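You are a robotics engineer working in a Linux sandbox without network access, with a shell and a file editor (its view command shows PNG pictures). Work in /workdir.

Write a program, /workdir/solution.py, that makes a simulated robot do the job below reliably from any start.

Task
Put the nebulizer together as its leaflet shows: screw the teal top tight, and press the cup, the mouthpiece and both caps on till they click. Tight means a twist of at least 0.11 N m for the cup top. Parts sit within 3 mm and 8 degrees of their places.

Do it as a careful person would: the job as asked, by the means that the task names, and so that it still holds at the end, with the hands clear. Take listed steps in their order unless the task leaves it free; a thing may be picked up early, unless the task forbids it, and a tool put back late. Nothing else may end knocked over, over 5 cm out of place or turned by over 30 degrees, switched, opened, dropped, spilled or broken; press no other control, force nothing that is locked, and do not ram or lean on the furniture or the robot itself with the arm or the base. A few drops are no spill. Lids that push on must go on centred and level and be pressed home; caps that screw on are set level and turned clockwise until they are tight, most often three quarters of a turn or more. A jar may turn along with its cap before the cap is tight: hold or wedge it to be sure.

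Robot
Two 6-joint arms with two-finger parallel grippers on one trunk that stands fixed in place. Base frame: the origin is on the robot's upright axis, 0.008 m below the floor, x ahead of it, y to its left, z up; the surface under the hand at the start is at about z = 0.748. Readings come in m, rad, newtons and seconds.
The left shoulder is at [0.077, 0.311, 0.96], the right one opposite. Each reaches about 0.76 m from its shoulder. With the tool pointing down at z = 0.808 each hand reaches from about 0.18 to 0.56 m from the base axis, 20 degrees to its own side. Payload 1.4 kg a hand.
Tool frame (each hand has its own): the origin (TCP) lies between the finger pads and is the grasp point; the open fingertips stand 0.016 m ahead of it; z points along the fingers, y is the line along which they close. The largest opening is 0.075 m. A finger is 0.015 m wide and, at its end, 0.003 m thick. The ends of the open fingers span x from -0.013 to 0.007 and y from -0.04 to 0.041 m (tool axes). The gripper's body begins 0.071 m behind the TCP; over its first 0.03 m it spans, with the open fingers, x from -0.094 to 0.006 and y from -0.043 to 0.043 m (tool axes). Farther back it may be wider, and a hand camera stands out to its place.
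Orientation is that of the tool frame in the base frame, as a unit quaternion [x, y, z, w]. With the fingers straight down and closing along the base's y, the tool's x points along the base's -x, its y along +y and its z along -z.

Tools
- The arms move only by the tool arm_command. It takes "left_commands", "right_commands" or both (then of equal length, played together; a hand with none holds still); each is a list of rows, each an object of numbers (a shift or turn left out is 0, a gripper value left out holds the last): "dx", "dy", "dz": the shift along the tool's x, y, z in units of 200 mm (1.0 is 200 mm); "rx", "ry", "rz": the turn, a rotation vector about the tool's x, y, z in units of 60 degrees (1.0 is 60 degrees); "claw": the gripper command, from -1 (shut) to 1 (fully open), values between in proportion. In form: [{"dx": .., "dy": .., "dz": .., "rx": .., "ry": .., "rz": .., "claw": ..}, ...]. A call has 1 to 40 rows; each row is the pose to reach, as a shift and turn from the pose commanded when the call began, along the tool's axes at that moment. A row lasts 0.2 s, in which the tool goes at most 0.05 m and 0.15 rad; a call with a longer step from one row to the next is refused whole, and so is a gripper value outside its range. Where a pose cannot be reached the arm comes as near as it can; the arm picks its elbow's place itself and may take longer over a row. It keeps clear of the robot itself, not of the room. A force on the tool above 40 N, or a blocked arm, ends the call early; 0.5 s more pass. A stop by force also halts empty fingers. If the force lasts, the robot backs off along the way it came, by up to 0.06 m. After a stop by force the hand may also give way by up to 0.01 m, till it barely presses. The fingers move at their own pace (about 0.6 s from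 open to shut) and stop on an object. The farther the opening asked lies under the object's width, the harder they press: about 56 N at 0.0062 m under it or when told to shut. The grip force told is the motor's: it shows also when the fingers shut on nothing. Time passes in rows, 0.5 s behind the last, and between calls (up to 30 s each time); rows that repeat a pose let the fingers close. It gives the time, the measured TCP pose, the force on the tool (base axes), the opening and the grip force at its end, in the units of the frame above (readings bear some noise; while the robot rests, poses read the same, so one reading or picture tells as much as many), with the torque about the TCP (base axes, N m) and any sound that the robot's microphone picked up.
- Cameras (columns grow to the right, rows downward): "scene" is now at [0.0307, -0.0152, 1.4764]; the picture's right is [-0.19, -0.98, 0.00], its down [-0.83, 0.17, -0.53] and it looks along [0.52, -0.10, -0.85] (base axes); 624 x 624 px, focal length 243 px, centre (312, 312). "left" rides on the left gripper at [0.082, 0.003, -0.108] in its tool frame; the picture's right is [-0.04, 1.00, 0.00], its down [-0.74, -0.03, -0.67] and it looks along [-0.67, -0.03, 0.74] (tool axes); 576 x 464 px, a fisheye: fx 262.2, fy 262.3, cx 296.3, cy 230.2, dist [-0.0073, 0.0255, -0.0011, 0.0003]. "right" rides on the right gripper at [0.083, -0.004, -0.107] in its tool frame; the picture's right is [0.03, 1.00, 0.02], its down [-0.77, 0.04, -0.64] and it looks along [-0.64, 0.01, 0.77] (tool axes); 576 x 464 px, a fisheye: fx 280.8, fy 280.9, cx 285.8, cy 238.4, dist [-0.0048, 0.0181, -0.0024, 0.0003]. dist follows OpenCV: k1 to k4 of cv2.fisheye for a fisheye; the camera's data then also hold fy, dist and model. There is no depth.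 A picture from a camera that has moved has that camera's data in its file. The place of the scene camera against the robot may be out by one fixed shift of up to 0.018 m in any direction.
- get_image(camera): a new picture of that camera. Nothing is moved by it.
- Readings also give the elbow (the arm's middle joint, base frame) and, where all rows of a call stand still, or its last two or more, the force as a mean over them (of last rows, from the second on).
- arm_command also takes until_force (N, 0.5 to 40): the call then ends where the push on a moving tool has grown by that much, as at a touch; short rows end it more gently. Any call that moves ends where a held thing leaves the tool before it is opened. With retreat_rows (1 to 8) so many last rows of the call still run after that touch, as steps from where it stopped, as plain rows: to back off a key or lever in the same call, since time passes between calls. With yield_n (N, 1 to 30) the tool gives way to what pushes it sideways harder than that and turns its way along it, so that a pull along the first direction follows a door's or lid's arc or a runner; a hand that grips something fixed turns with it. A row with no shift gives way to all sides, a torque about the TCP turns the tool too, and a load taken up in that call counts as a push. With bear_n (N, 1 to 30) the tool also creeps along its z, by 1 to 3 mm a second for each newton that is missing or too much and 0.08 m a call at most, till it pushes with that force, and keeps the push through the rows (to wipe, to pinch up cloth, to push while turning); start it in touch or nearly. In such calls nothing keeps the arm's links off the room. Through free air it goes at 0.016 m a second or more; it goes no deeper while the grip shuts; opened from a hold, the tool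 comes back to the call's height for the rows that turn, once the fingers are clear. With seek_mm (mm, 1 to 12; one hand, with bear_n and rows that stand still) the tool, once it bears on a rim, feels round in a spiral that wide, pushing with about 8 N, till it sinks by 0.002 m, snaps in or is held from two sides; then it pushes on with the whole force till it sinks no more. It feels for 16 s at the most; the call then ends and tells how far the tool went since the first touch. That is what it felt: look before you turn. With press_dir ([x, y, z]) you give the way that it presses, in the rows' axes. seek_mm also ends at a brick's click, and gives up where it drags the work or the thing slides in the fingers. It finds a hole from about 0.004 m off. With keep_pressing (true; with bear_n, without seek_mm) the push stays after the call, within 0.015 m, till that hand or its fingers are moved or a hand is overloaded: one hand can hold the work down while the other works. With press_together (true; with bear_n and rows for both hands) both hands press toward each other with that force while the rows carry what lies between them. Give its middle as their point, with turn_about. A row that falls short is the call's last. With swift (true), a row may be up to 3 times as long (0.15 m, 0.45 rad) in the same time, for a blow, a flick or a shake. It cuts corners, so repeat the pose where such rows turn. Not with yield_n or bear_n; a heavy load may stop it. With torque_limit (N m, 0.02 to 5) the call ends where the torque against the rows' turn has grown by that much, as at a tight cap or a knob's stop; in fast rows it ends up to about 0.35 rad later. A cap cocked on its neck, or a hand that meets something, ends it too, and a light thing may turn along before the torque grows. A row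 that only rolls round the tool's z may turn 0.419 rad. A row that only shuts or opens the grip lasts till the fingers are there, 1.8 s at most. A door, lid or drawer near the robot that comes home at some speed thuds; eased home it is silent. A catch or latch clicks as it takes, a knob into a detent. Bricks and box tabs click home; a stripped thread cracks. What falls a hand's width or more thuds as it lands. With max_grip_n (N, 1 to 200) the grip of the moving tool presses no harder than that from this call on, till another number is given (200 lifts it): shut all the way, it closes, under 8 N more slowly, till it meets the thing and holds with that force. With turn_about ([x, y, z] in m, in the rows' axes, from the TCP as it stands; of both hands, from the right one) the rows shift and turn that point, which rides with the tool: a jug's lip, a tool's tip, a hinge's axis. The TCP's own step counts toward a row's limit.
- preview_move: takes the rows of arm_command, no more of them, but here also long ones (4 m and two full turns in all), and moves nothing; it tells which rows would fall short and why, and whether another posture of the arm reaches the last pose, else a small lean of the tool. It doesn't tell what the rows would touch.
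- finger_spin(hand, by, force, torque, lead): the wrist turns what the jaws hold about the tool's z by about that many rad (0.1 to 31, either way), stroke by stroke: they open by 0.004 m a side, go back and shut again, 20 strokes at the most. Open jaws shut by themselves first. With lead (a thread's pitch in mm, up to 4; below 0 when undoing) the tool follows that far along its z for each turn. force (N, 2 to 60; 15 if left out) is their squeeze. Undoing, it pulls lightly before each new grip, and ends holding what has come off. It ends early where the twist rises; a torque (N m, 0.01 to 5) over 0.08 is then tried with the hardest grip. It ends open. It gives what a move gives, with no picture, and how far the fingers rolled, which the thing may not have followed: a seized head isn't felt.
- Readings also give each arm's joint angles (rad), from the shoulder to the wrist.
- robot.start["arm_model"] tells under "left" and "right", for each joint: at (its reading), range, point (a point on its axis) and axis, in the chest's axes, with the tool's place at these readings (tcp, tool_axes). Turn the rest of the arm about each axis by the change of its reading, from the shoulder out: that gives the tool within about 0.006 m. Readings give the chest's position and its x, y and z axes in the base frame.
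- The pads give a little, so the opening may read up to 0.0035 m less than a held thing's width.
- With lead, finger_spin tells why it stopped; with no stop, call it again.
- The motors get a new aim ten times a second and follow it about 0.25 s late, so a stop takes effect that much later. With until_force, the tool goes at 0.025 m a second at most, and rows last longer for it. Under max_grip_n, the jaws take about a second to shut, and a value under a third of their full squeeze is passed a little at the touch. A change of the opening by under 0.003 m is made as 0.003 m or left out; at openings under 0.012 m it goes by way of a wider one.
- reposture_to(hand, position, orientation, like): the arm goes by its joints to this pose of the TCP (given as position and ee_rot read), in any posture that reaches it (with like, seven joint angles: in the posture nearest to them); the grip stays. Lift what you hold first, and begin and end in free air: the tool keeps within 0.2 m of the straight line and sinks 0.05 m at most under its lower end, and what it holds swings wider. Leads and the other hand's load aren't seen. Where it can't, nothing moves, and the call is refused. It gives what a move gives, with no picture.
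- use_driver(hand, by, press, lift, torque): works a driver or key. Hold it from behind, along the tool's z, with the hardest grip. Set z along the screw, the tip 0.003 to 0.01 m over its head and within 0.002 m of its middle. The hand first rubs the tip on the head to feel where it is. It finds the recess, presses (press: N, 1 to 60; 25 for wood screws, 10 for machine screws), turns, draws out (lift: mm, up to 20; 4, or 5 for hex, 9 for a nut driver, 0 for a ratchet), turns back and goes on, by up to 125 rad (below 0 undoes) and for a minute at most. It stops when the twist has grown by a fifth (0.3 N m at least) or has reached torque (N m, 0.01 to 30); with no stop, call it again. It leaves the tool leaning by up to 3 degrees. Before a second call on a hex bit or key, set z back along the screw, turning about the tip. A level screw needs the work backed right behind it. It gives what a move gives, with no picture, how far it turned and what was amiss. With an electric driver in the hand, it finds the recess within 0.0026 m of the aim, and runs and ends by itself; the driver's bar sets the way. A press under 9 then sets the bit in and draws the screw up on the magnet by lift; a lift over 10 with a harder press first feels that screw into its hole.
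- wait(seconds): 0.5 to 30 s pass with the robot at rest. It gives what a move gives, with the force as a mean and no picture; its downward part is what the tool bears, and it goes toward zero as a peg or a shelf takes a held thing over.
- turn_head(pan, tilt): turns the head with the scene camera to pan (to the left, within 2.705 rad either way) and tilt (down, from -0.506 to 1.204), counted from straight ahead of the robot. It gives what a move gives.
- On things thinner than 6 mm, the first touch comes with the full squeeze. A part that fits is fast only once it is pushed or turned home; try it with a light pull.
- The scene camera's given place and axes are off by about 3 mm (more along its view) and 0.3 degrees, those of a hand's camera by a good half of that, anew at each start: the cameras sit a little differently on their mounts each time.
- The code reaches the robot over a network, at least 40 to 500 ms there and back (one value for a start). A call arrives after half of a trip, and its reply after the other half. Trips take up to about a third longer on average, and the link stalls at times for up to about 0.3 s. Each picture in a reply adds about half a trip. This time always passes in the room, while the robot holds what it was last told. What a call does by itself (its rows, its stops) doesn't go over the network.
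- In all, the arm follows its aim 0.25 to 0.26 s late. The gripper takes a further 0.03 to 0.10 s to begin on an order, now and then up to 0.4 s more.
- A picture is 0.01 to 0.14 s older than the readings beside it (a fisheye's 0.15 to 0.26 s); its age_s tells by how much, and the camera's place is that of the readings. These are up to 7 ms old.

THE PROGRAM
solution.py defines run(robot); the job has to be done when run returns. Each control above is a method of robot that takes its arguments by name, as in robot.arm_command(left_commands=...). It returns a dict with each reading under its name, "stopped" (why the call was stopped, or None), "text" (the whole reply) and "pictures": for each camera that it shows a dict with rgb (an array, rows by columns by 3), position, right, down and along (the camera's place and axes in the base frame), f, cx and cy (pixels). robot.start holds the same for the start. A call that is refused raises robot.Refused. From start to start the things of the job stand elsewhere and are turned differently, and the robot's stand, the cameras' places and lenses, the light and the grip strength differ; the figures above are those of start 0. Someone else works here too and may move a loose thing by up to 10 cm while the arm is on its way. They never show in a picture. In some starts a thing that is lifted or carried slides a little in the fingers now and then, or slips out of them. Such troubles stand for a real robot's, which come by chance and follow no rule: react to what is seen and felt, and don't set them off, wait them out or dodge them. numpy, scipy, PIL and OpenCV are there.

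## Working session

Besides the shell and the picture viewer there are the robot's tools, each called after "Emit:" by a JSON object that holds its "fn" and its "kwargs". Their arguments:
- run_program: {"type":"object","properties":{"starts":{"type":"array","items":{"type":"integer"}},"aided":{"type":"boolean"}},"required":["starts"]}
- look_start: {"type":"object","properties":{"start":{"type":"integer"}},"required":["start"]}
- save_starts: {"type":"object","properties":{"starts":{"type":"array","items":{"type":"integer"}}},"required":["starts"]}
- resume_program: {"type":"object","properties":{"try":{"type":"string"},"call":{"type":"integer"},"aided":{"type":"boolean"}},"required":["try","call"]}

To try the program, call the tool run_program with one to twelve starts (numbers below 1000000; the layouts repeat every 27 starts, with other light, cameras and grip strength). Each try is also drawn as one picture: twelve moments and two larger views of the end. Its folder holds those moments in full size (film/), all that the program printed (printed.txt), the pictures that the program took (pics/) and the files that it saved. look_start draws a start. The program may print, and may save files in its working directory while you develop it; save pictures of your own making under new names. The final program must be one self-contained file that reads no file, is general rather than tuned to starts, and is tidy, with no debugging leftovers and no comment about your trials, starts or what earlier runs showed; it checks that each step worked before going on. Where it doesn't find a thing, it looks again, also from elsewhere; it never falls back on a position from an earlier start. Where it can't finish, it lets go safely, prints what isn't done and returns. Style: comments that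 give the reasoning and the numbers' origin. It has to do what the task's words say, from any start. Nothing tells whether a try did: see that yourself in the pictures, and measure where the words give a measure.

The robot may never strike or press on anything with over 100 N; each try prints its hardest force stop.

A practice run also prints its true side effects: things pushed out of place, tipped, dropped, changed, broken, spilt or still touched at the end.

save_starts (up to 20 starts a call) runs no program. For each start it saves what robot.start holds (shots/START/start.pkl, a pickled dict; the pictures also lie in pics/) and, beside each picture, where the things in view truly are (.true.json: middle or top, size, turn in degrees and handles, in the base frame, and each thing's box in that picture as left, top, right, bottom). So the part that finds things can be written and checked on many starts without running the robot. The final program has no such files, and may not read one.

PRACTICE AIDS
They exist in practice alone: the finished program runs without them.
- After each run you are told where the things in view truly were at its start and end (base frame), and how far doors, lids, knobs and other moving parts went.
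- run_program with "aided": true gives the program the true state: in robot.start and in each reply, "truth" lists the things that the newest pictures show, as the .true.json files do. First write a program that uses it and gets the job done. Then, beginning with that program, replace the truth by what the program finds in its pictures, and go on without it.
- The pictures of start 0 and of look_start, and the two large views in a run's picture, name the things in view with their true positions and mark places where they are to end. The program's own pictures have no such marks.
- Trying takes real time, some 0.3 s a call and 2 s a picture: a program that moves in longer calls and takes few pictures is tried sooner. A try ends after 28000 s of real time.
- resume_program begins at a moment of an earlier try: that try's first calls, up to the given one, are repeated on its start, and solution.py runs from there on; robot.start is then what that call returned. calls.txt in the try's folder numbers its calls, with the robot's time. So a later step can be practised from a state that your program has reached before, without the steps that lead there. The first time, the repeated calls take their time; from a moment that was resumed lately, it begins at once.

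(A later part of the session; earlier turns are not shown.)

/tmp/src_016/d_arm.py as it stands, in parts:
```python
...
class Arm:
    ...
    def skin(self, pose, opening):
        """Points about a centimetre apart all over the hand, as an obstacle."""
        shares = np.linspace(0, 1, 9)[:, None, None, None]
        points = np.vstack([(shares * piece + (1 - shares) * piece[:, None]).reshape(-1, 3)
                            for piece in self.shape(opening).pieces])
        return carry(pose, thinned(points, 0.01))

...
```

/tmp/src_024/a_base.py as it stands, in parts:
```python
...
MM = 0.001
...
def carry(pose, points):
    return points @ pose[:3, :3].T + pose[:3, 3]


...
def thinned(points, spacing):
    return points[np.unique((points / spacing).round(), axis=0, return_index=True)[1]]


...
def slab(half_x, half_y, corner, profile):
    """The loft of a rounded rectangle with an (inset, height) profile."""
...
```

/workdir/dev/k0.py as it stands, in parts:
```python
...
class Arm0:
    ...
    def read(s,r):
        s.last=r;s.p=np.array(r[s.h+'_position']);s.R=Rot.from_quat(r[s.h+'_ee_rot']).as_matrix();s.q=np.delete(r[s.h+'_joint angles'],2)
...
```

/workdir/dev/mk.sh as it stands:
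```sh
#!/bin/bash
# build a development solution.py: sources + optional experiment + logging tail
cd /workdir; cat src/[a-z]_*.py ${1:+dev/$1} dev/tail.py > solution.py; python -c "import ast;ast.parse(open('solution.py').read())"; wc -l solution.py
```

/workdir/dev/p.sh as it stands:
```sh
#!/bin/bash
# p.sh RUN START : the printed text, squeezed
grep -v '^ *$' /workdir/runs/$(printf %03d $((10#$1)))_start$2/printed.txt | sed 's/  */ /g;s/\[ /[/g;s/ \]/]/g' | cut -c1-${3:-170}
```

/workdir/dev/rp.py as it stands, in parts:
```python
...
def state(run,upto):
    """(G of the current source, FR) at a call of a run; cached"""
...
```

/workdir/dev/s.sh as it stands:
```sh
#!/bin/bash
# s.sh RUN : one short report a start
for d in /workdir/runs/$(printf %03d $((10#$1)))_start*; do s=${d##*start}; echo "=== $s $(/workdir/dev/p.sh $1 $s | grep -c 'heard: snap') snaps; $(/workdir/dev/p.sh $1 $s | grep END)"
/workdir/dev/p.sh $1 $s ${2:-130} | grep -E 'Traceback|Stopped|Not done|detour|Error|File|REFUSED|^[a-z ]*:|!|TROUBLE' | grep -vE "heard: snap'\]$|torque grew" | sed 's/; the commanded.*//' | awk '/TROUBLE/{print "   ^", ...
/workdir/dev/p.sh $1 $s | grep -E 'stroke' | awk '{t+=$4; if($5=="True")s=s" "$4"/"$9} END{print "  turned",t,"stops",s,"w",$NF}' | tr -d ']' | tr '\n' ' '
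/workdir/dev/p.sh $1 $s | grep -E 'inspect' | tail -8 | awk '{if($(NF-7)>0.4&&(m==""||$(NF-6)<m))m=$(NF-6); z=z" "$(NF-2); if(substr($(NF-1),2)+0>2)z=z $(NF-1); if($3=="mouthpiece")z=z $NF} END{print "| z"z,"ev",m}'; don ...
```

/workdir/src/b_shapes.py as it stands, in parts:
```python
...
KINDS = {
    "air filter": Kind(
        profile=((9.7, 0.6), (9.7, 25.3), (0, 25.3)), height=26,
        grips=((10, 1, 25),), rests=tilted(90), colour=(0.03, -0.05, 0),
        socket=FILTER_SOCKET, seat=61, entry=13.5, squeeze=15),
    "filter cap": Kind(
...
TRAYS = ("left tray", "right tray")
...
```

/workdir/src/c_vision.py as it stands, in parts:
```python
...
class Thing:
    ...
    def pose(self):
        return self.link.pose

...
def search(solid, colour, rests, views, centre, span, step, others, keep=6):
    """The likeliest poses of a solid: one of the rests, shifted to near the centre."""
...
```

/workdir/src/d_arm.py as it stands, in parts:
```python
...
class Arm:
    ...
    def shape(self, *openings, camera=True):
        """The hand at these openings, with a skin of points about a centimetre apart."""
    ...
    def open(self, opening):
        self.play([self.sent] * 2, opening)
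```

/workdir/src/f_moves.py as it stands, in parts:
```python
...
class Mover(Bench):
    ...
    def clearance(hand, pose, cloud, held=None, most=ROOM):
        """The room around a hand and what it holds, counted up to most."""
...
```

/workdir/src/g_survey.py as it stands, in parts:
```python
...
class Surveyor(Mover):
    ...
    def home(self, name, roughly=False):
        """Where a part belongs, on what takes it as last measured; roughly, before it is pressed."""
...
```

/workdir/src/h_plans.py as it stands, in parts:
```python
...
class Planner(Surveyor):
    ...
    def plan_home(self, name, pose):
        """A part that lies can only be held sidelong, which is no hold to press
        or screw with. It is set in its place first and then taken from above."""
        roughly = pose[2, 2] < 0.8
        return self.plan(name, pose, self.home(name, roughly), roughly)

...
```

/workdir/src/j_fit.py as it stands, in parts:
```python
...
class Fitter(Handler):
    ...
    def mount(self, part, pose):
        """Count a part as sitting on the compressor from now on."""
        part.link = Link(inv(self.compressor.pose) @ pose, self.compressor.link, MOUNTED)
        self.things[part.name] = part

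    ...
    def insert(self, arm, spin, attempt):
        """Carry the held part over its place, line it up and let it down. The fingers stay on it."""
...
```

View /tmp/a.png

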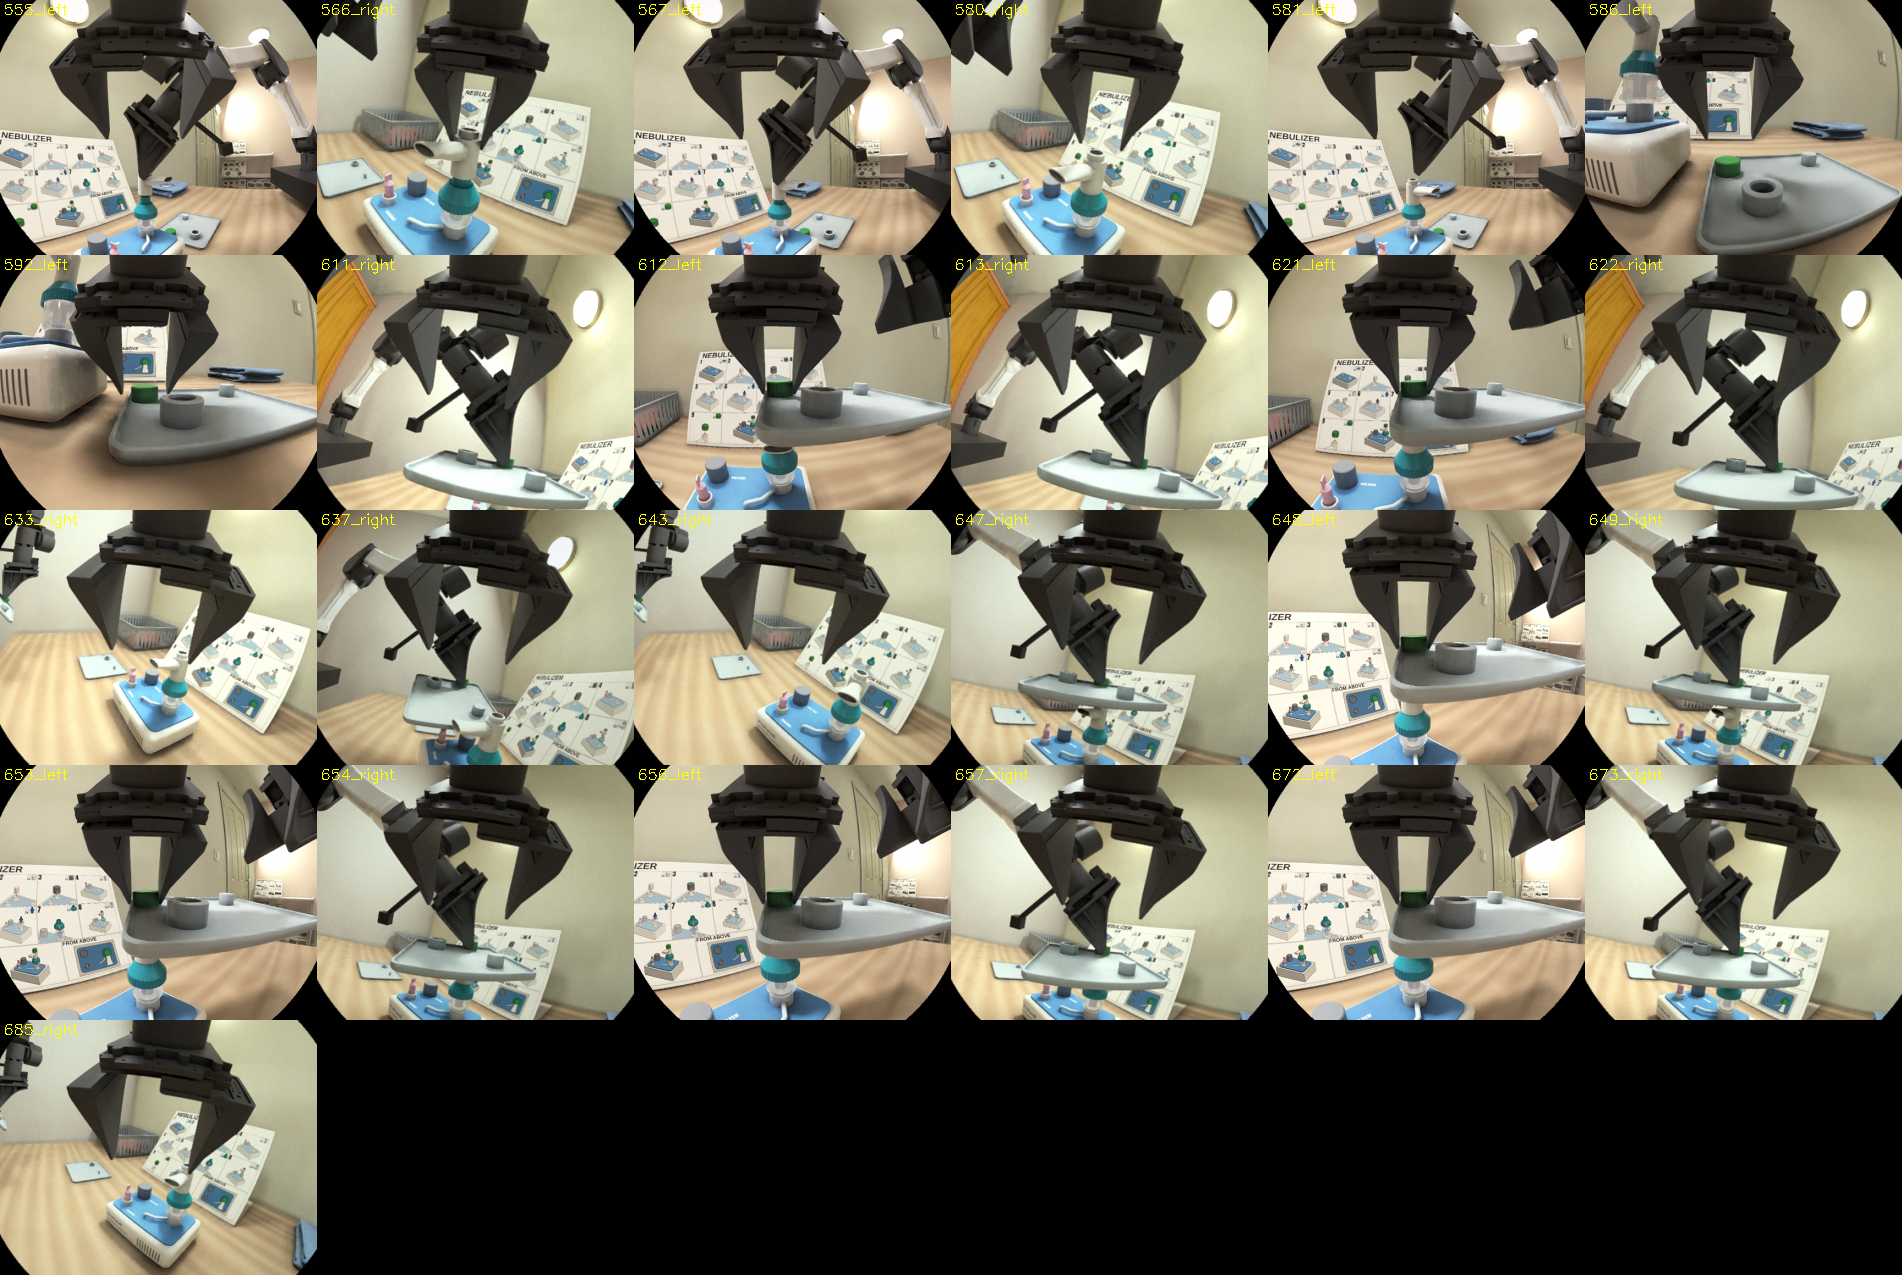

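```bash
cd /workdir; python - <<'E'
import cv2,numpy as np
L=[]
for n,(x,y) in (('586_left',(270,290)),('592_left',(270,245)),('612_left',(270,245)),('648_left',(270,245)),('613_right',(340,370)),('637_right',(265,310))):
    im=cv2.imread(f'runs/029_start236/pics/{n}.png')[::-1,::-1][y-55:y+55,x-75:x+75];im=(255*(im/255)**0.6).astype(np.uint8);im=cv2.resize(im,None,fx=4,fy=4,interpolation=cv2.INTER_CUBIC);cv2.putText(im,n,(3,14),0,.5,(0,255,255),1);L.append(im)
cv2.imwrite('/tmp/a.png',np.vstack([np.hstack(L[:3]),np.hstack(L[3:])]))
E
dev/mk.sh
```

```text
2228 solution.py
```

View /tmp/a.png

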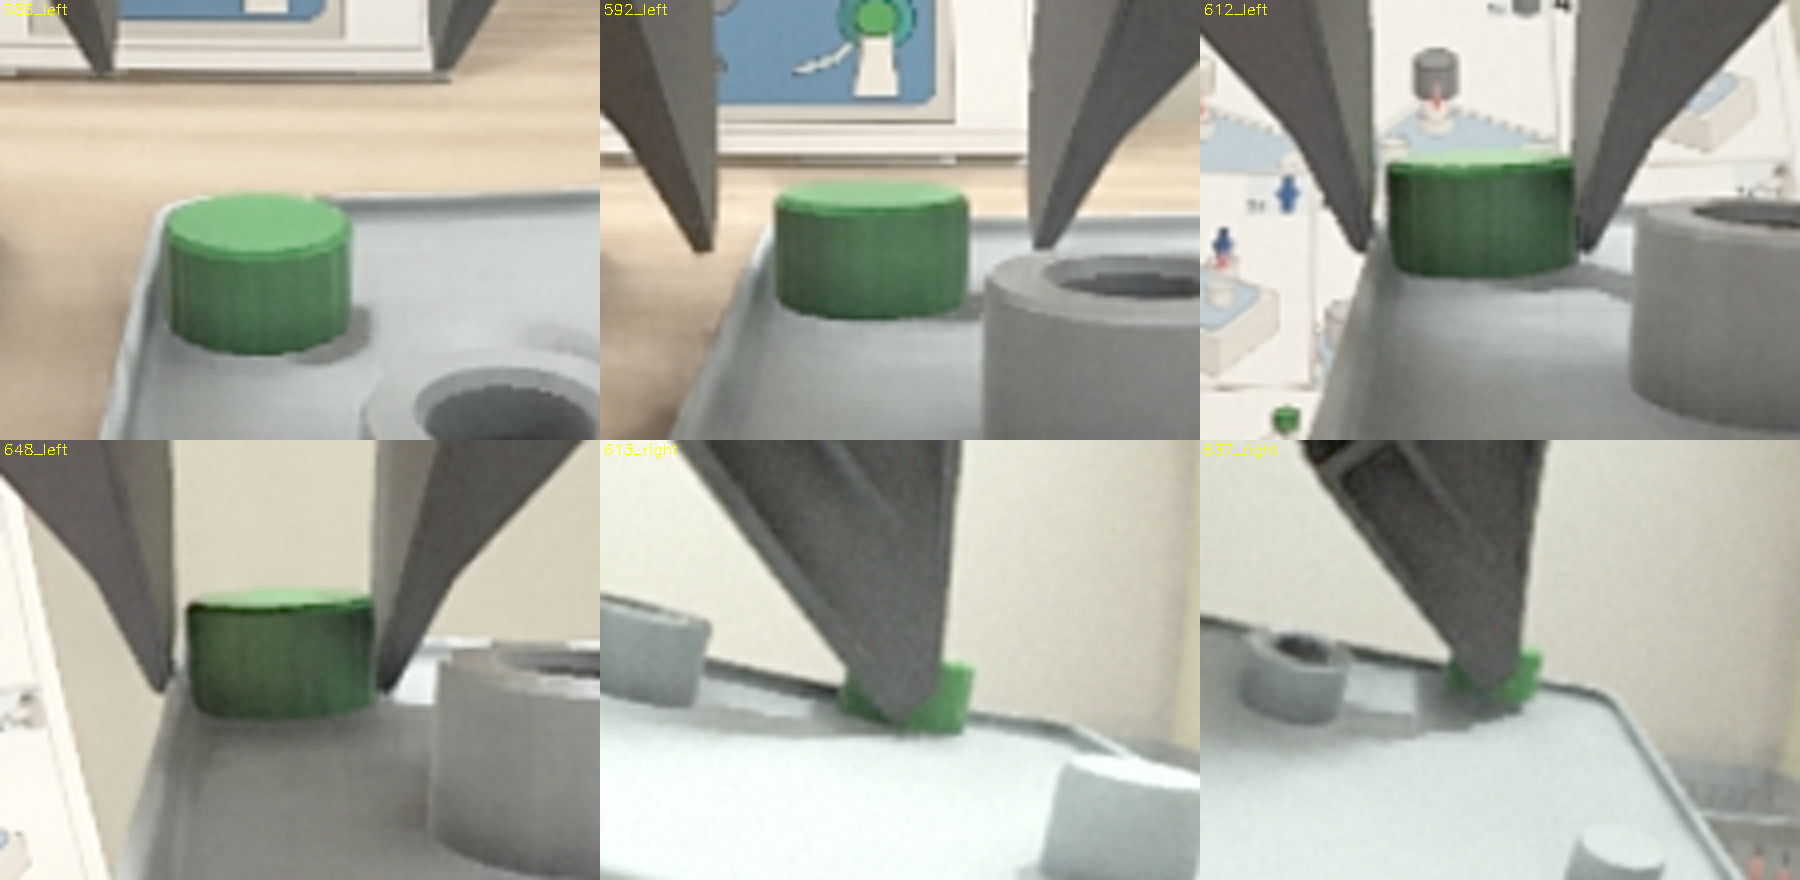

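```bash
cd /workdir; python - <<'E'
import glob,re
L={}
for d in sorted(glob.glob('runs/02[0-3]_start*')):
    s=int(d.split('start')[1]);c=re.search(r'\[(\d+)\] == air filter',open(d+'/printed.txt').read())[1];L[s%27]=(d[5:],c)
open('/tmp/lay.txt','w').write('\n'.join(' '.join(L[k]) for k in sorted(L))+'\n');print(sorted(set(range(27))-set(L)))
E
cat > /tmp/c.py <<'E'
import sys;sys.path.insert(0,'/workdir/dev')
from rp import *
state(sys.argv[1],int(sys.argv[2]))
E
OMP_NUM_THREADS=1 OPENBLAS_NUM_THREADS=1 xargs -P2 -L1 python /tmp/c.py < /tmp/lay.txt | sort | uniq -c
```

```text
[3, 6, 8, 10]
Still running in the background as job /tmp/bash_jobs.1000/2798d86c89d3 (pid 16280).
```

```bash
cd /workdir; cat > /tmp/r.py <<'E'
import sys;sys.path.insert(0,'/workdir/dev')
from rp import *
G,FR=state(sys.argv[1],int(sys.argv[2]));G['dbg']=lambda *a:None;globals().update({k:v for k,v in G.items() if not k.startswith('__')})
B=FR['step']['self'];sol=B.things['left tray'].solid;old=sol.skin.copy()
def rim(h):
    r=slab(85,74.6,12,[(0,h),(2,h)])[1:-1];return np.linspace(r,np.roll(r,1,1),8).reshape(-1,3)*B.scale*MM
out=''
for name in KINDS:
    p=B.things[name]
    if name in('air filter','filter cap','valve cap') or p.pose[2,2]<.8:
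        o=[]
        for h in (None,7.5,10):
            sol.skin=old if h is None else np.vstack([old,thinned(rim(h),1.5*MM)])
            H=B.plan_home(name,p.pose);cl=np.vstack([carry(B.things[t].pose,rim(7.5)) for t in TRAYS])
            g=H and 1e3*B.clearance(H.arm.shape(H.width,H.width+H.spread),p.pose@H.grasp,cl)
            o.append('%.1f/%.1f'%(H.cost,g) if H else 'none')
            if h is None and (not H or g>7): o=[];break
        if o: out+=' | '+name[:5]+' '+' '.join(o)
    B.mount(p,B.home(name))
print(int(sys.argv[1].split('start')[1])%27,out)
E
OMP_NUM_THREADS=1 OPENBLAS_NUM_THREADS=1 xargs -P2 -L1 python /tmp/r.py < /tmp/lay.txt
```

```text
2 
4 
5  | filte 4.3/6.2 4.5/8.0 4.6/13.1 | valve 8.1/1.7 12.1/2.7 14.1/3.7
7  | valve 6.9/2.1 8.7/3.8 12.0/3.0
9 
11  | valve 6.7/5.5 6.7/5.5 6.7/5.5
14  | filte 3.8/6.9 3.9/9.1 4.1/8.8
17  | filte 4.1/6.6 4.1/9.0 4.2/9.7
20 
23 
24  | filte 4.4/6.2 4.4/8.2 4.5/12.5 | valve 7.3/2.5 7.8/5.8 7.8/5.8
26  | filte 4.5/6.2 4.6/8.0 4.6/9.8 | valve 7.8/5.5 7.8/5.5 7.9/4.9Traceback (most recent call last):
  File "/tmp/r.py", line 14, in <module>
    H=B.plan_home(name,p.pose);cl=np.vstack([carry(B.things[t].pose,rim(7.5)) for t in TRAYS])
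  File "/workdir/src/h_plans.py", line 126, in plan_home
    return self.plan(name, pose, self.home(name, roughly), roughly)
           ~~~~~~~~~^^^^^^^^^^^^^^^^^^^^^^^^^^^^^^^^^^^^^^^^^^^^^^^
  File "/workdir/src/h_plans.py", line 105, in plan
    taking[k] += hold.cost + self.snagging(name, hold, spun) + self.staleness(pose @ spun)
                                                               ~~~~~~~~~~~~~~^^^^^^^^^^^^^
  File "/workdir/src/h_plans.py", line 84, in staleness
    return sum(2 for tried in self.grasps_tried
                              ^^^^^^^^^^^^^^^^^
AttributeError: 'Job' object has no attribute 'grasps_tried'
Traceback (most recent call last):
  File "/tmp/r.py", line 14, in <module>
    H=B.plan_home(name,p.pose);cl=np.vstack([carry(B.things[t].pose,rim(7.5)) for t in TRAYS])
  File "/workdir/src/h_plans.py", line 126, in plan_home
    return self.plan(name, pose, self.home(name, roughly), roughly)
           ~~~~~~~~~^^^^^^^^^^^^^^^^^^^^^^^^^^^^^^^^^^^^^^^^^^^^^^^
  File "/workdir/src/h_plans.py", line 105, in plan
    taking[k] += hold.cost + self.snagging(name, hold, spun) + self.staleness(pose @ spun)
                                                               ~~~~~~~~~~~~~~^^^^^^^^^^^^^
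  File "/workdir/src/h_plans.py", line 84, in staleness
    return sum(2 for tried in self.grasps_tried
                              ^^^^^^^^^^^^^^^^^
AttributeError: 'Job' object has no attribute 'grasps_tried'
Traceback (most recent call last):
  File "/tmp/r.py", line 14, in <module>
    H=B.plan_home(name,p.pose);cl=np.vstack([carry(B.things[t].pose,rim(7.5)) for t in TRAYS])
  File "/workdir/src/h_plans.py", line 126, in plan_home
    return self.plan(name, pose, self.home(name, roughly), roughly)
           ~~~~~~~~~^^^^^^^^^^^^^^^^^^^^^^^^^^^^^^^^^^^^^^^^^^^^^^^
  File "/workdir/src/h_plans.py", line 105, in plan
    taking[k] += hold.cost + self.snagging(name, hold, spun) + self.staleness(pose @ spun)
                                                               ~~~~~~~~~~~~~~^^^^^^^^^^^^^
  File "/workdir/src/h_plans.py", line 84, in staleness
    return sum(2 for tried in self.grasps_tried
                              ^^^^^^^^^^^^^^^^^
AttributeError: 'Job' object has no attribute 'grasps_tried'
Traceback (most recent call last):
  File "/tmp/r.py", line 14, in <module>
    H=B.plan_home(name,p.pose);cl=np.vstack([carry(B.things[t].pose,rim(7.5)) for t in TRAYS])
  File "/workdir/src/h_plans.py", line 126, in plan_home
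    return self.plan(name, pose, self.home(name, roughly), roughly)
           ~~~~~~~~~^^^^^^^^^^^^^^^^^^^^^^^^^^^^^^^^^^^^^^^^^^^^^^^
  File "/workdir/src/h_plans.py", line 105, in plan
    taking[k] += hold.cost + self.snagging(name, hold, spun) + self.staleness(pose @ spun)
                                                               ~~~~~~~~~~~~~~^^^^^^^^^^^^^
  File "/workdir/src/h_plans.py", line 84, in staleness
    return sum(2 for tried in self.grasps_tried
                              ^^^^^^^^^^^^^^^^^
AttributeError: 'Job' object has no attribute 'grasps_tried'
Traceback (most recent call last):
  File "/tmp/r.py", line 14, in <module>
    H=B.plan_home(name,p.pose);cl=np.vstack([carry(B.things[t].pose,rim(7.5)) for t in TRAYS])
  File "/workdir/src/h_plans.py", line 126, in plan_home
    return self.plan(name, pose, self.home(name, roughly), roughly)
           ~~~~~~~~~^^^^^^^^^^^^^^^^^^^^^^^^^^^^^^^^^^^^^^^^^^^^^^^
  File "/workdir/src/h_plans.py", line 105, in plan
    taking[k] += hold.cost + self.snagging(name, hold, spun) + self.staleness(pose @ spun)
                                                               ~~~~~~~~~~~~~~^^^^^^^^^^^^^
  File "/workdir/src/h_plans.py", line 84, in staleness
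    return sum(2 for tried in self.grasps_tried
                              ^^^^^^^^^^^^^^^^^
AttributeError: 'Job' object has no attribute 'grasps_tried'
Traceback (most recent call last):
  File "/tmp/r.py", line 14, in <module>
    H=B.plan_home(name,p.pose);cl=np.vstack([carry(B.things[t].pose,rim(7.5)) for t in TRAYS])
  File "/workdir/src/h_plans.py", line 126, in plan_home
    return self.plan(name, pose, self.home(name, roughly), roughly)
           ~~~~~~~~~^^^^^^^^^^^^^^^^^^^^^^^^^^^^^^^^^^^^^^^^^^^^^^^
  File "/workdir/src/h_plans.py", line 105, in plan
    taking[k] += hold.cost + self.snagging(name, hold, spun) + self.staleness(pose @ spun)
                                                               ~~~~~~~~~~~~~~^^^^^^^^^^^^^
  File "/workdir/src/h_plans.py", line 84, in staleness
    return sum(2 for tried in self.grasps_tried
                              ^^^^^^^^^^^^^^^^^
AttributeError: 'Job' object has no attribute 'grasps_tried'
Traceback (most recent call last):
  File "/tmp/r.py", line 14, in <module>
    H=B.plan_home(name,p.pose);cl=np.vstack([carry(B.things[t].pose,rim(7.5)) for t in TRAYS])
  File "/workdir/src/h_plans.py", line 126, in plan_home
    return self.plan(name, pose, self.home(name, roughly), roughly)
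           ~~~~~~~~~^^^^^^^^^^^^^^^^^^^^^^^^^^^^^^^^^^^^^^^^^^^^^^^
  File "/workdir/src/h_plans.py", line 105, in plan
    taking[k] += hold.cost + self.snagging(name, hold, spun) + self.staleness(pose @ spun)
                                                               ~~~~~~~~~~~~~~^^^^^^^^^^^^^
  File "/workdir/src/h_plans.py", line 84, in staleness
    return sum(2 for tried in self.grasps_tried
                              ^^^^^^^^^^^^^^^^^
AttributeError: 'Job' object has no attribute 'grasps_tried'
Traceback (most recent call last):
  File "/tmp/r.py", line 14, in <module>
    H=B.plan_home(name,p.pose);cl=np.vstack([carry(B.things[t].pose,rim(7.5)) for t in TRAYS])
  File "/workdir/src/h_plans.py", line 126, in plan_home
    return self.plan(name, pose, self.home(name, roughly), roughly)
           ~~~~~~~~~^^^^^^^^^^^^^^^^^^^^^^^^^^^^^^^^^^^^^^^^^^^^^^^
  File "/workdir/src/h_plans.py", line 105, in plan
    taking[k] += hold.cost + self.snagging(name, hold, spun) + self.staleness(pose @ spun)
                                                               ~~~~~~~~~~~~~~^^^^^^^^^^^^^
  File "/workdir/src/h_plans.py", line 84, in staleness
    return sum(2 for tried in self.grasps_tried
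                              ^^^^^^^^^^^^^^^^^
AttributeError: 'Job' object has no attribute 'grasps_tried'
Traceback (most recent call last):
  File "/tmp/r.py", line 14, in <module>
    H=B.plan_home(name,p.pose);cl=np.vstack([carry(B.things[t].pose,rim(7.5)) for t in TRAYS])
  File "/workdir/src/h_plans.py", line 126, in plan_home
    return self.plan(name, pose, self.home(name, roughly), roughly)
           ~~~~~~~~~^^^^^^^^^^^^^^^^^^^^^^^^^^^^^^^^^^^^^^^^^^^^^^^
  File "/workdir/src/h_plans.py", line 105, in plan
    taking[k] += hold.cost + self.snagging(name, hold, spun) + self.staleness(pose @ spun)
                                                               ~~~~~~~~~~~~~~^^^^^^^^^^^^^
  File "/workdir/src/h_plans.py", line 84, in staleness
    return sum(2 for tried in self.grasps_tried
                              ^^^^^^^^^^^^^^^^^
AttributeError: 'Job' object has no attribute 'grasps_tried'
Traceback (most recent call last):
  File "/tmp/r.py", line 14, in <module>
    H=B.plan_home(name,p.pose);cl=np.vstack([carry(B.things[t].pose,rim(7.5)) for t in TRAYS])
  File "/workdir/src/h_plans.py", line 126, in plan_home
    return self.plan(name, pose, self.home(name, roughly), roughly)
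           ~~~~~~~~~^^^^^^^^^^^^^^^^^^^^^^^^^^^^^^^^^^^^^^^^^^^^^^^
  File "/workdir/src/h_plans.py", line 105, in plan
    taking[k] += hold.cost + self.snagging(name, hold, spun) + self.staleness(pose @ spun)
                                                               ~~~~~~~~~~~~~~^^^^^^^^^^^^^
  File "/workdir/src/h_plans.py", line 84, in staleness
    return sum(2 for tried in self.grasps_tried
                              ^^^^^^^^^^^^^^^^^
AttributeError: 'Job' object has no attribute 'grasps_tried'
Traceback (most recent call last):
  File "/tmp/r.py", line 14, in <module>
    H=B.plan_home(name,p.pose);cl=np.vstack([carry(B.things[t].pose,rim(7.5)) for t in TRAYS])
  File "/workdir/src/h_plans.py", line 126, in plan_home
    return self.plan(name, pose, self.home(name, roughly), roughly)
           ~~~~~~~~~^^^^^^^^^^^^^^^^^^^^^^^^^^^^^^^^^^^^^^^^^^^^^^^
  File "/workdir/src/h_plans.py", line 105, in plan
    taking[k] += hold.cost + self.snagging(name, hold, spun) + self.staleness(pose @ spun)
                                                               ~~~~~~~~~~~~~~^^^^^^^^^^^^^
  File "/workdir/src/h_plans.py", line 84, in staleness
    return sum(2 for tried in self.grasps_tried
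                              ^^^^^^^^^^^^^^^^^
AttributeError: 'Job' object has no attribute 'grasps_tried'
```

```bash
cd /workdir; grep -h '== valve' runs/02[0-6]_start{155,20,47,74,101,128}/printed.txt 2>/dev/null; sed -i "s/^B=FR\['step'\]\['self'\];/B=FR['step']['self'];B.grasps_tried=[];/; s/(not H or g>7)/H and g>7 and name!='valve cap'/; s/'%.1f\/%.1f'%(H.cost,g)/'%s%.1f\/%.1f'%(H.arm.side[0],H.cost,g)/" /tmp/r.py; sed -i "s/        if o: out+=' | '+name\[:5\]+/        if o: out+=' | '+name[:5]+' d%.0f'%(1e3*p.solid.gap(carry(inv(p.pose),cl),.03))+/" /tmp/r.py; OMP_NUM_THREADS=1 OPENBLAS_NUM_THREADS=1 xargs -P2 -L1 python /tmp/r.py < /tmp/lay.txt 2>&1 | head -30
```

```text
[522] == valve cap ('right', 35, 17, 6.6)
[867] == valve cap ('left', 84, 15, 6.2)
[1076] == valve cap ('left', 77, 15, 6.1)
[865] == valve cap ('right', 49, 19, 6.8)
[906] == valve cap ('right', 49, 19, 7.0)
[531] == valve cap ('right', 35, 17, 6.1)
1  | valve d2 r6.2/7.2 r6.2/7.2 r6.2/7.2
0  | filte d0 l4.5/5.7 l4.6/8.3 l4.8/8.3 | valve d5 r7.0/7.9 r7.0/7.9 r7.0/7.9
2  | valve d6 r6.1/9.3 r6.1/9.3 r6.1/9.3
4  | valve d22 r8.2/10.3 r8.2/10.3 r8.2/10.3
5  | filte d2 l4.3/6.2 l4.5/8.0 l4.6/13.1 | valve d1 r8.1/1.7 r12.1/2.7 r14.1/3.7
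7  | valve d2 r6.9/2.1 r8.7/3.8 r12.0/3.0
9  | valve d17 r6.1/7.2 r6.1/7.2 r6.1/7.2
11  | valve d17 r6.7/5.5 r6.7/5.5 r6.7/5.5
13  | valve d3 r7.1/2.5 r8.0/3.6 r10.1/4.4
12  | valve d22 r5.5/9.0 r5.5/9.0 r5.5/9.0
14  | filte d1 l3.8/6.9 l3.9/9.1 l4.1/8.8 | valve d12 r7.6/7.6 r7.6/7.6 r7.6/7.6
15  | valve d24 r6.4/11.3 r6.4/11.3 r6.4/11.3
16  | valve d5 r5.9/8.7 r5.9/8.7 r5.9/8.7
18  | valve d10 r6.8/6.7 r6.8/6.7 r6.8/6.7
17  | filte d9 l4.1/6.6 l4.1/9.0 l4.2/9.7 | valve d24 r5.6/9.7 r5.6/9.7 r5.6/9.7
20  | valve d2 r6.6/8.0 r6.6/8.0 r6.6/8.0
19  | filte d2 l3.9/6.4 l4.0/8.5 l4.1/10.0 | valve d6 r7.3/6.2 r7.3/6.2 r7.3/6.2
22  | filte d10 l4.4/6.2 l4.5/7.9 l4.6/9.7 | valve d13 r7.9/7.1 r7.9/7.1 r7.9/7.1
21  | valve d2 r8.5/1.8 r8.6/4.3 r8.7/4.4
23  | valve d9 r7.0/7.7 r7.0/7.7 r7.0/7.7
25  | valve d10 r6.5/5.9 r6.5/5.9 r6.5/8.3
24  | filte d11 l4.4/6.2 l4.4/8.2 l4.5/12.5 | valve d13 r7.3/2.5 r7.8/5.8 r7.8/5.8
26  | filte d3 l4.5/6.2 l4.6/8.0 l4.6/9.8 | valve d9 r7.8/5.5 r7.8/5.5 r7.9/4.9
```

Emit:
{"fn": "run_program", "kwargs": {"starts": [236,228], "aided": true}}

```text
start 236: the program ran to its end; ended at 870 s after 598 calls; force stops 0; side effects: none; picture: runs/030_start236/film.png
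truly, at the start (base frame, m): nebulizer compressor middle [0.54, 0.02, 0.769], turned -107.0 degrees; air filter middle [0.551, 0.237, 0.747], turned 70.0 degrees; saline vial middle [0.615, 0.342, 0.758], turned -150.0 degrees; mist baffle middle [0.606, 0.259, 0.756], turned -132.0 degrees; filter cap middle [0.561, 0.305, 0.75], turned -126.0 degrees; medicine cup middle [0.451, -0.122, 0.762], turned -104.0 degrees; cup top middle [0.425, -0.294, 0.751], turned 63.0 degrees; mouthpiece middle [0.502, -0.195, 0.758], turned 166.0 degrees; valve cap middle [0.514, -0.115, 0.742], turned 64.0 degrees; nebulizer cup tray middle [0.472, -0.168, 0.741], turned -104.0 degrees
truly, at the end (base frame, m): nebulizer compressor middle [0.54, 0.02, 0.769], turned -107.0 degrees; saline vial middle [0.531, 0.078, 0.811], turned -166.0 degrees; mist baffle middle [0.534, -0.024, 0.834], turned -164.0 degrees; filter cap middle [0.578, 0.063, 0.803], turned -163.0 degrees; medicine cup middle [0.534, -0.024, 0.818], turned -106.0 degrees; cup top middle [0.534, -0.024, 0.854], turned -51.0 degrees; mouthpiece middle [0.516, -0.018, 0.883], turned -109.0 degrees; valve cap middle [0.534, -0.024, 0.906], turned 46.0 degrees; nebulizer cup tray middle [0.469, -0.169, 0.741], turned -103.0 degrees; nebulizer filter tray middle [0.576, 0.285, 0.739], turned -104.0 degrees; folded blue pajama top middle [0.671, -0.495, 0.762], turned -103.0 degrees; folded blue pajama top middle [0.682, -0.493, 0.741], turned -106.0 degrees

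start 228: the program ran to its end; ended at 1421 s after 741 calls; force stops 0; side effects: none; picture: runs/030_start228/film.png
truly, at the start (base frame, m): nebulizer compressor middle [0.534, -0.083, 0.776], turned -99.0 degrees; air filter middle [0.496, 0.101, 0.751], turned -97.0 degrees; saline vial middle [0.589, 0.159, 0.764], turned -150.0 degrees; mist baffle middle [0.568, 0.124, 0.762], turned 110.0 degrees; filter cap middle [0.521, 0.177, 0.754], turned 20.0 degrees; medicine cup middle [0.477, -0.319, 0.758], turned 6.0 degrees; cup top middle [0.424, -0.339, 0.759], turned 165.0 degrees; mouthpiece middle [0.531, -0.357, 0.752], turned -78.0 degrees; valve cap middle [0.545, -0.282, 0.745], turned -133.0 degrees; nebulizer cup tray middle [0.486, -0.31, 0.744], turned -116.0 degrees
truly, at the end (base frame, m): nebulizer compressor middle [0.534, -0.083, 0.776], turned -99.0 degrees; saline vial middle [0.513, -0.018, 0.825], turned -159.0 degrees; mist baffle middle [0.534, -0.135, 0.851], turned 103.0 degrees; filter cap middle [0.571, -0.028, 0.816], turned -4.0 degrees; medicine cup middle [0.534, -0.135, 0.833], turned 109.0 degrees; cup top middle [0.534, -0.135, 0.875], turned -133.0 degrees; mouthpiece middle [0.512, -0.132, 0.909], turned -100.0 degrees; valve cap middle [0.535, -0.136, 0.935], turned -97.0 degrees; nebulizer cup tray middle [0.484, -0.31, 0.744], turned -116.0 degrees; nebulizer filter tray middle [0.54, 0.142, 0.742], turned -97.0 degrees
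```

```bash
cd /workdir; dev/s.sh 30; dev/p.sh 30 236 170 | grep -E 'find|==' ;  dev/p.sh 30 236 170 | awk '/== valve/{f=1} f' | head -8; dev/p.sh 30 228 170 | awk '/== mouth/{f=1} f' | head -32
```

```text
=== 228 4 snaps; END calls 742 pics 157 cpu 406
[222] detour 5.51
 !296 stopped in row 2 (left hand): the held thing left the tool
medicine cup: the left hand was stopped: stopped in row 2 (left hand): the held thing left the tool < [296] withdraw
  turned -683.25 stops  -27.14/-0.07 -5.58/-0.11 w 21.5 | z 61.2 61.9 61.3 65.7 87.4 111.6 139.2y-1 180.3 ev 0.31
=== 236 4 snaps; END calls 599 pics 143 cpu 126
air filter: the air filter has not gone into its place < [77] bring
  turned -864.31 stops  -82.28/-0.09 -3.84/-0.12 w 18.5 | z 61.0 61.3 60.8 65.4 87.5 111.0 138.1y-2 179.8 ev 0.29
[22] find mist baffle 0.49 [574.88 253.54 772.45] 1.0
[22] find air filter 0.49 [520.28 231.76 763.72] 1.0
[22] find filter cap 0.47 [529.71 300.22 766.29] 1.0
[22] find saline vial 0.42 [585.33 336.87 769.72] 1.0
[39] find valve cap 0.52 [480.64 -119.37 758.77] 1.0
[39] find medicine cup 0.38 [418.73 -126.04 778.8] 1.0
[39] find cup top 0.36 [391.52 -297.83 768.2] 1.0
[39] find mouthpiece 0.31 [468.94 -199.04 775.49] 1.0
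[39] find air filter 0.2 [504.09 -132.06 759.15] -0.1
[39] == air filter ('left', 49, 29, 6.6)
[123] == filter cap ('left', 35, 22, 4.2)
[179] == saline vial ('left', 28, 29, 4.0)
[231] == medicine cup ('right', 28, 36, 3.1)
[289] == mist baffle ('left', 35, 42, 5.2)
[352] == cup top ('right', 35, 41, 4.7)
[476] == mouthpiece ('right', 35, 39, 6.2)
[533] == valve cap ('right', 49, 19, 6.5)
[533] == valve cap ('right', 49, 19, 6.5)
[537] ms [0.43 0.69 0.58] [-0.9 0.8 1.6] [-4. -1. 0.1 1.3 -0.5 -0.] E 102.4 3.7 3.8 t2 y108 T 101.2 2.6 3.8 t0 y172
[543] exposure 1.0 1.0
[544] ms [0.28 0.53 0.57] [0. 0. -0.3] [0.2 0.7 0.3 -0.4 -0.3 0.1] E 101.6 3.7 4.1 t1 y108 T 101.2 2.6 3.8 t0 y172
[548] grip 25.5 27.03 51.6
[559] ms [0.23 0.26 0.63 0.79] [-1.6 -1.4 0.5] [0.1 -0.4 -0.7] [0.7 0. -0.9 -0.1 1.2 0.] E 1.2 0.4 222.6 t1 y90 T -0.0 -0.3 222.7 t1 y154
[564] ms [0.25 0.21 0.63 0.79] [0.9 0.8 0.] [0.1 -0.2 -0.2] [-0. 0. -0. -0.3 0.3 0.] E 0.4 -0.5 203.0 t1 y90 T -1.1 -0.7 203.4 t1 y154
[567] slide 0.22 0.22 [0.06 0.01 -0. 0.03 0.02 -0.]
[560] == mouthpiece ('right', -63, 10, 7.2)
[563] ms [0.4 0.51 0.64] [-0.1 -0.3 2.1] [0.5 -0. -0.9 -0.1 -0.3 -0.1] E 203.2 29.8 -7.9 t90 y28 T 203.4 28.7 -6.4 t90 y20
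[571] exposure 0.97 0.94
[572] ms [0.31 0.48 0.61] [-0.1 0.3 0.5] [1.1 0.1 -0.8 0.2 0.2 0.3] E 203.0 30.7 -8.7 t90 y37 T 203.4 28.7 -6.4 t90 y20
[573] grip 28.9 30.19 51.9
[585] ms [0.36 0.3 0.47 0.74] [-1.3 1.8 -1.1] [0.4 -1.1 -0.8] [-0.1 0. 0.7 -0.4 -0.1 -0.9] E 2.0 -17.7 187.3 t1 y-1 T 2.4 -19.1 188.3 t2 y0
[590] ms [0.37 0.25 0.46 0.74] [-0.4 -0.1 0.6] [-0.1 -0.1 -0.1] [0. 0.1 -0.2 0.1 -0.2 -0.1] E -1.0 -19.6 164.7 t0 y-0 T -0.9 -21.5 166.1 t1 y1
[594] ms [0.38 0.28 0.46 0.74] [-0.1 -0.5 0.9] [-0. 0.1 0.1] [0. 0. 0.2 0.1 0.1 -0.1] E -0.7 -21.1 156.0 t1 y-1 T -0.8 -22.4 157.7 t0 y1
[607] lowered 13 rubs 0 stalled 15.43 [-0.83 -0.01 -8.99] T -0.0 -21.3 148.5 t2 y1
[609] ms [0.37 0.28 0.46 0.74] [0.8 -0.6 0.7] [-0.4 0. 0.1] [-0.1 -0. -0.1 -0. 0. 0.2] E 0.3 -20.2 147.0 t3 y-0 T -0.0 -21.3 148.5 t2 y1
[620] ms [0.38 0.32 0.46 0.75] [-0.6 0. 0.7] [0.5 -0.1 -0.3] [-0.3 0.1 0.3 0.1 1.8 -0.3] E 0.1 -20.2 147.5 t2 y-0 T 0.1 -22.3 148.5 t2 y1
[620] == mouthpiece ('right', 28, 37, 3.6)
[624] ms [0.3 0.46 0.76] [-0.3 -1.4 1.8] [0.5 -0.6 0.6 0. -1. 1.8] E 0.6 -19.6 148.0 t2 y2 T 0.1 -22.3 148.5 t2 y1
[630] exposure 1.0 1.0
[631] ms [0.25 0.5 0.73] [-0.2 -0.2 -0.3] [0. -0.2 0.1 0.3 0.8 -0.1] E 0.7 -19.6 148.1 t2 y1 T 0.1 -22.3 148.5 t2 y1
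[633] grip 29.3 30.19 51.7
[643] slide 0.21 0.23 [-0.16 -0. 0.08 0.05 -0.45 0.14]
[643] ms [0.2 0.22 0.21 0.71] [-0.5 0.3 -0.8] [0.1 1.8 -0.6] [-0.5 0. 0.2 0.3 -0.2 0.1] E 1.1 -22.5 187.2 t1 y-0 T 1.2 -23.0 187.4 t1 y0
[647] ms [0.2 0.25 0.21 0.73] [0.1 0.3 0.5] [0. 0.2 0.2] [-0.2 0. 0.2 0. -0.4 -0.2] E -0.4 -20.9 165.2 t1 y-1 T -0.0 -21.3 165.1 t1 y-1
[651] ms [0.2 0.32 0.21 0.73] [0. 0.3 -0.4] [-0.5 0.2 -0.3] [0.3 -0. -0.1 -0.2 0.1 -0.1] E -0.6 -20.5 158.6 t1 y-1 T -0.0 -21.3 158.7 t1 y-1
[658] lowered 7 rubs 0 stalled 7.87 [-0.04 -0.41 -8.84] T 0.1 -22.3 146.6 t2 y-1
[660] ms [0.22 0.32 0.21 0.73] [0.4 -0.1 -0.2] [-0.4 -0.2 0.3] [0. -0. 0.1 -0.2 -0.4 0.1] E -0.3 -20.9 146.5 t1 y-1 T 0.1 -22.3 146.6 t2 y-1
[661] p 5 [-2.18 0.16 2.03] [-1.1 -0.6 4.3]
[662] p 10 [-2.48 0.36 -0.77] [0. 0.5 10.4]
[663] p 15 [-3.28 -0.84 -3.77] [1. 0.4 16.1]
 !664 None ['heard: snap']
[664] p 20 [-4.88 -0.44 -9.37] [1. 0.8 18.7]
[675] ms [0.34 0.37 0.21 0.71] [0.1 0.1 1.2] [0.5 0.4 1.] [-0.3 -0.2 0.4 0.5 0.2 -0.9] E -0.5 -20.7 138.8 t1 y-1 T -0.9 -21.5 138.2 t1 y-1
[675] == valve cap ('right', 28, 18, 5.4)
[679] ms [0.16 0.25 0.71] [-0.1 1.5 0.5] [-0.2 -0.7 0.2 0.2 -0.3 -0.1] E 133.2 31.2 2.8 t1 y100 T 132.8 29.7 4.1 t0 y-34
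[684] exposure 1.0 1.0
[685] ms [0.16 0.23 0.73] [-0.3 -0.1 0.6] [-0.1 0.1 0.3 -0.2 -1. 0.1] E 133.1 31.1 3.1 t1 y100 T 132.8 29.7 4.1 t0 y-34
```

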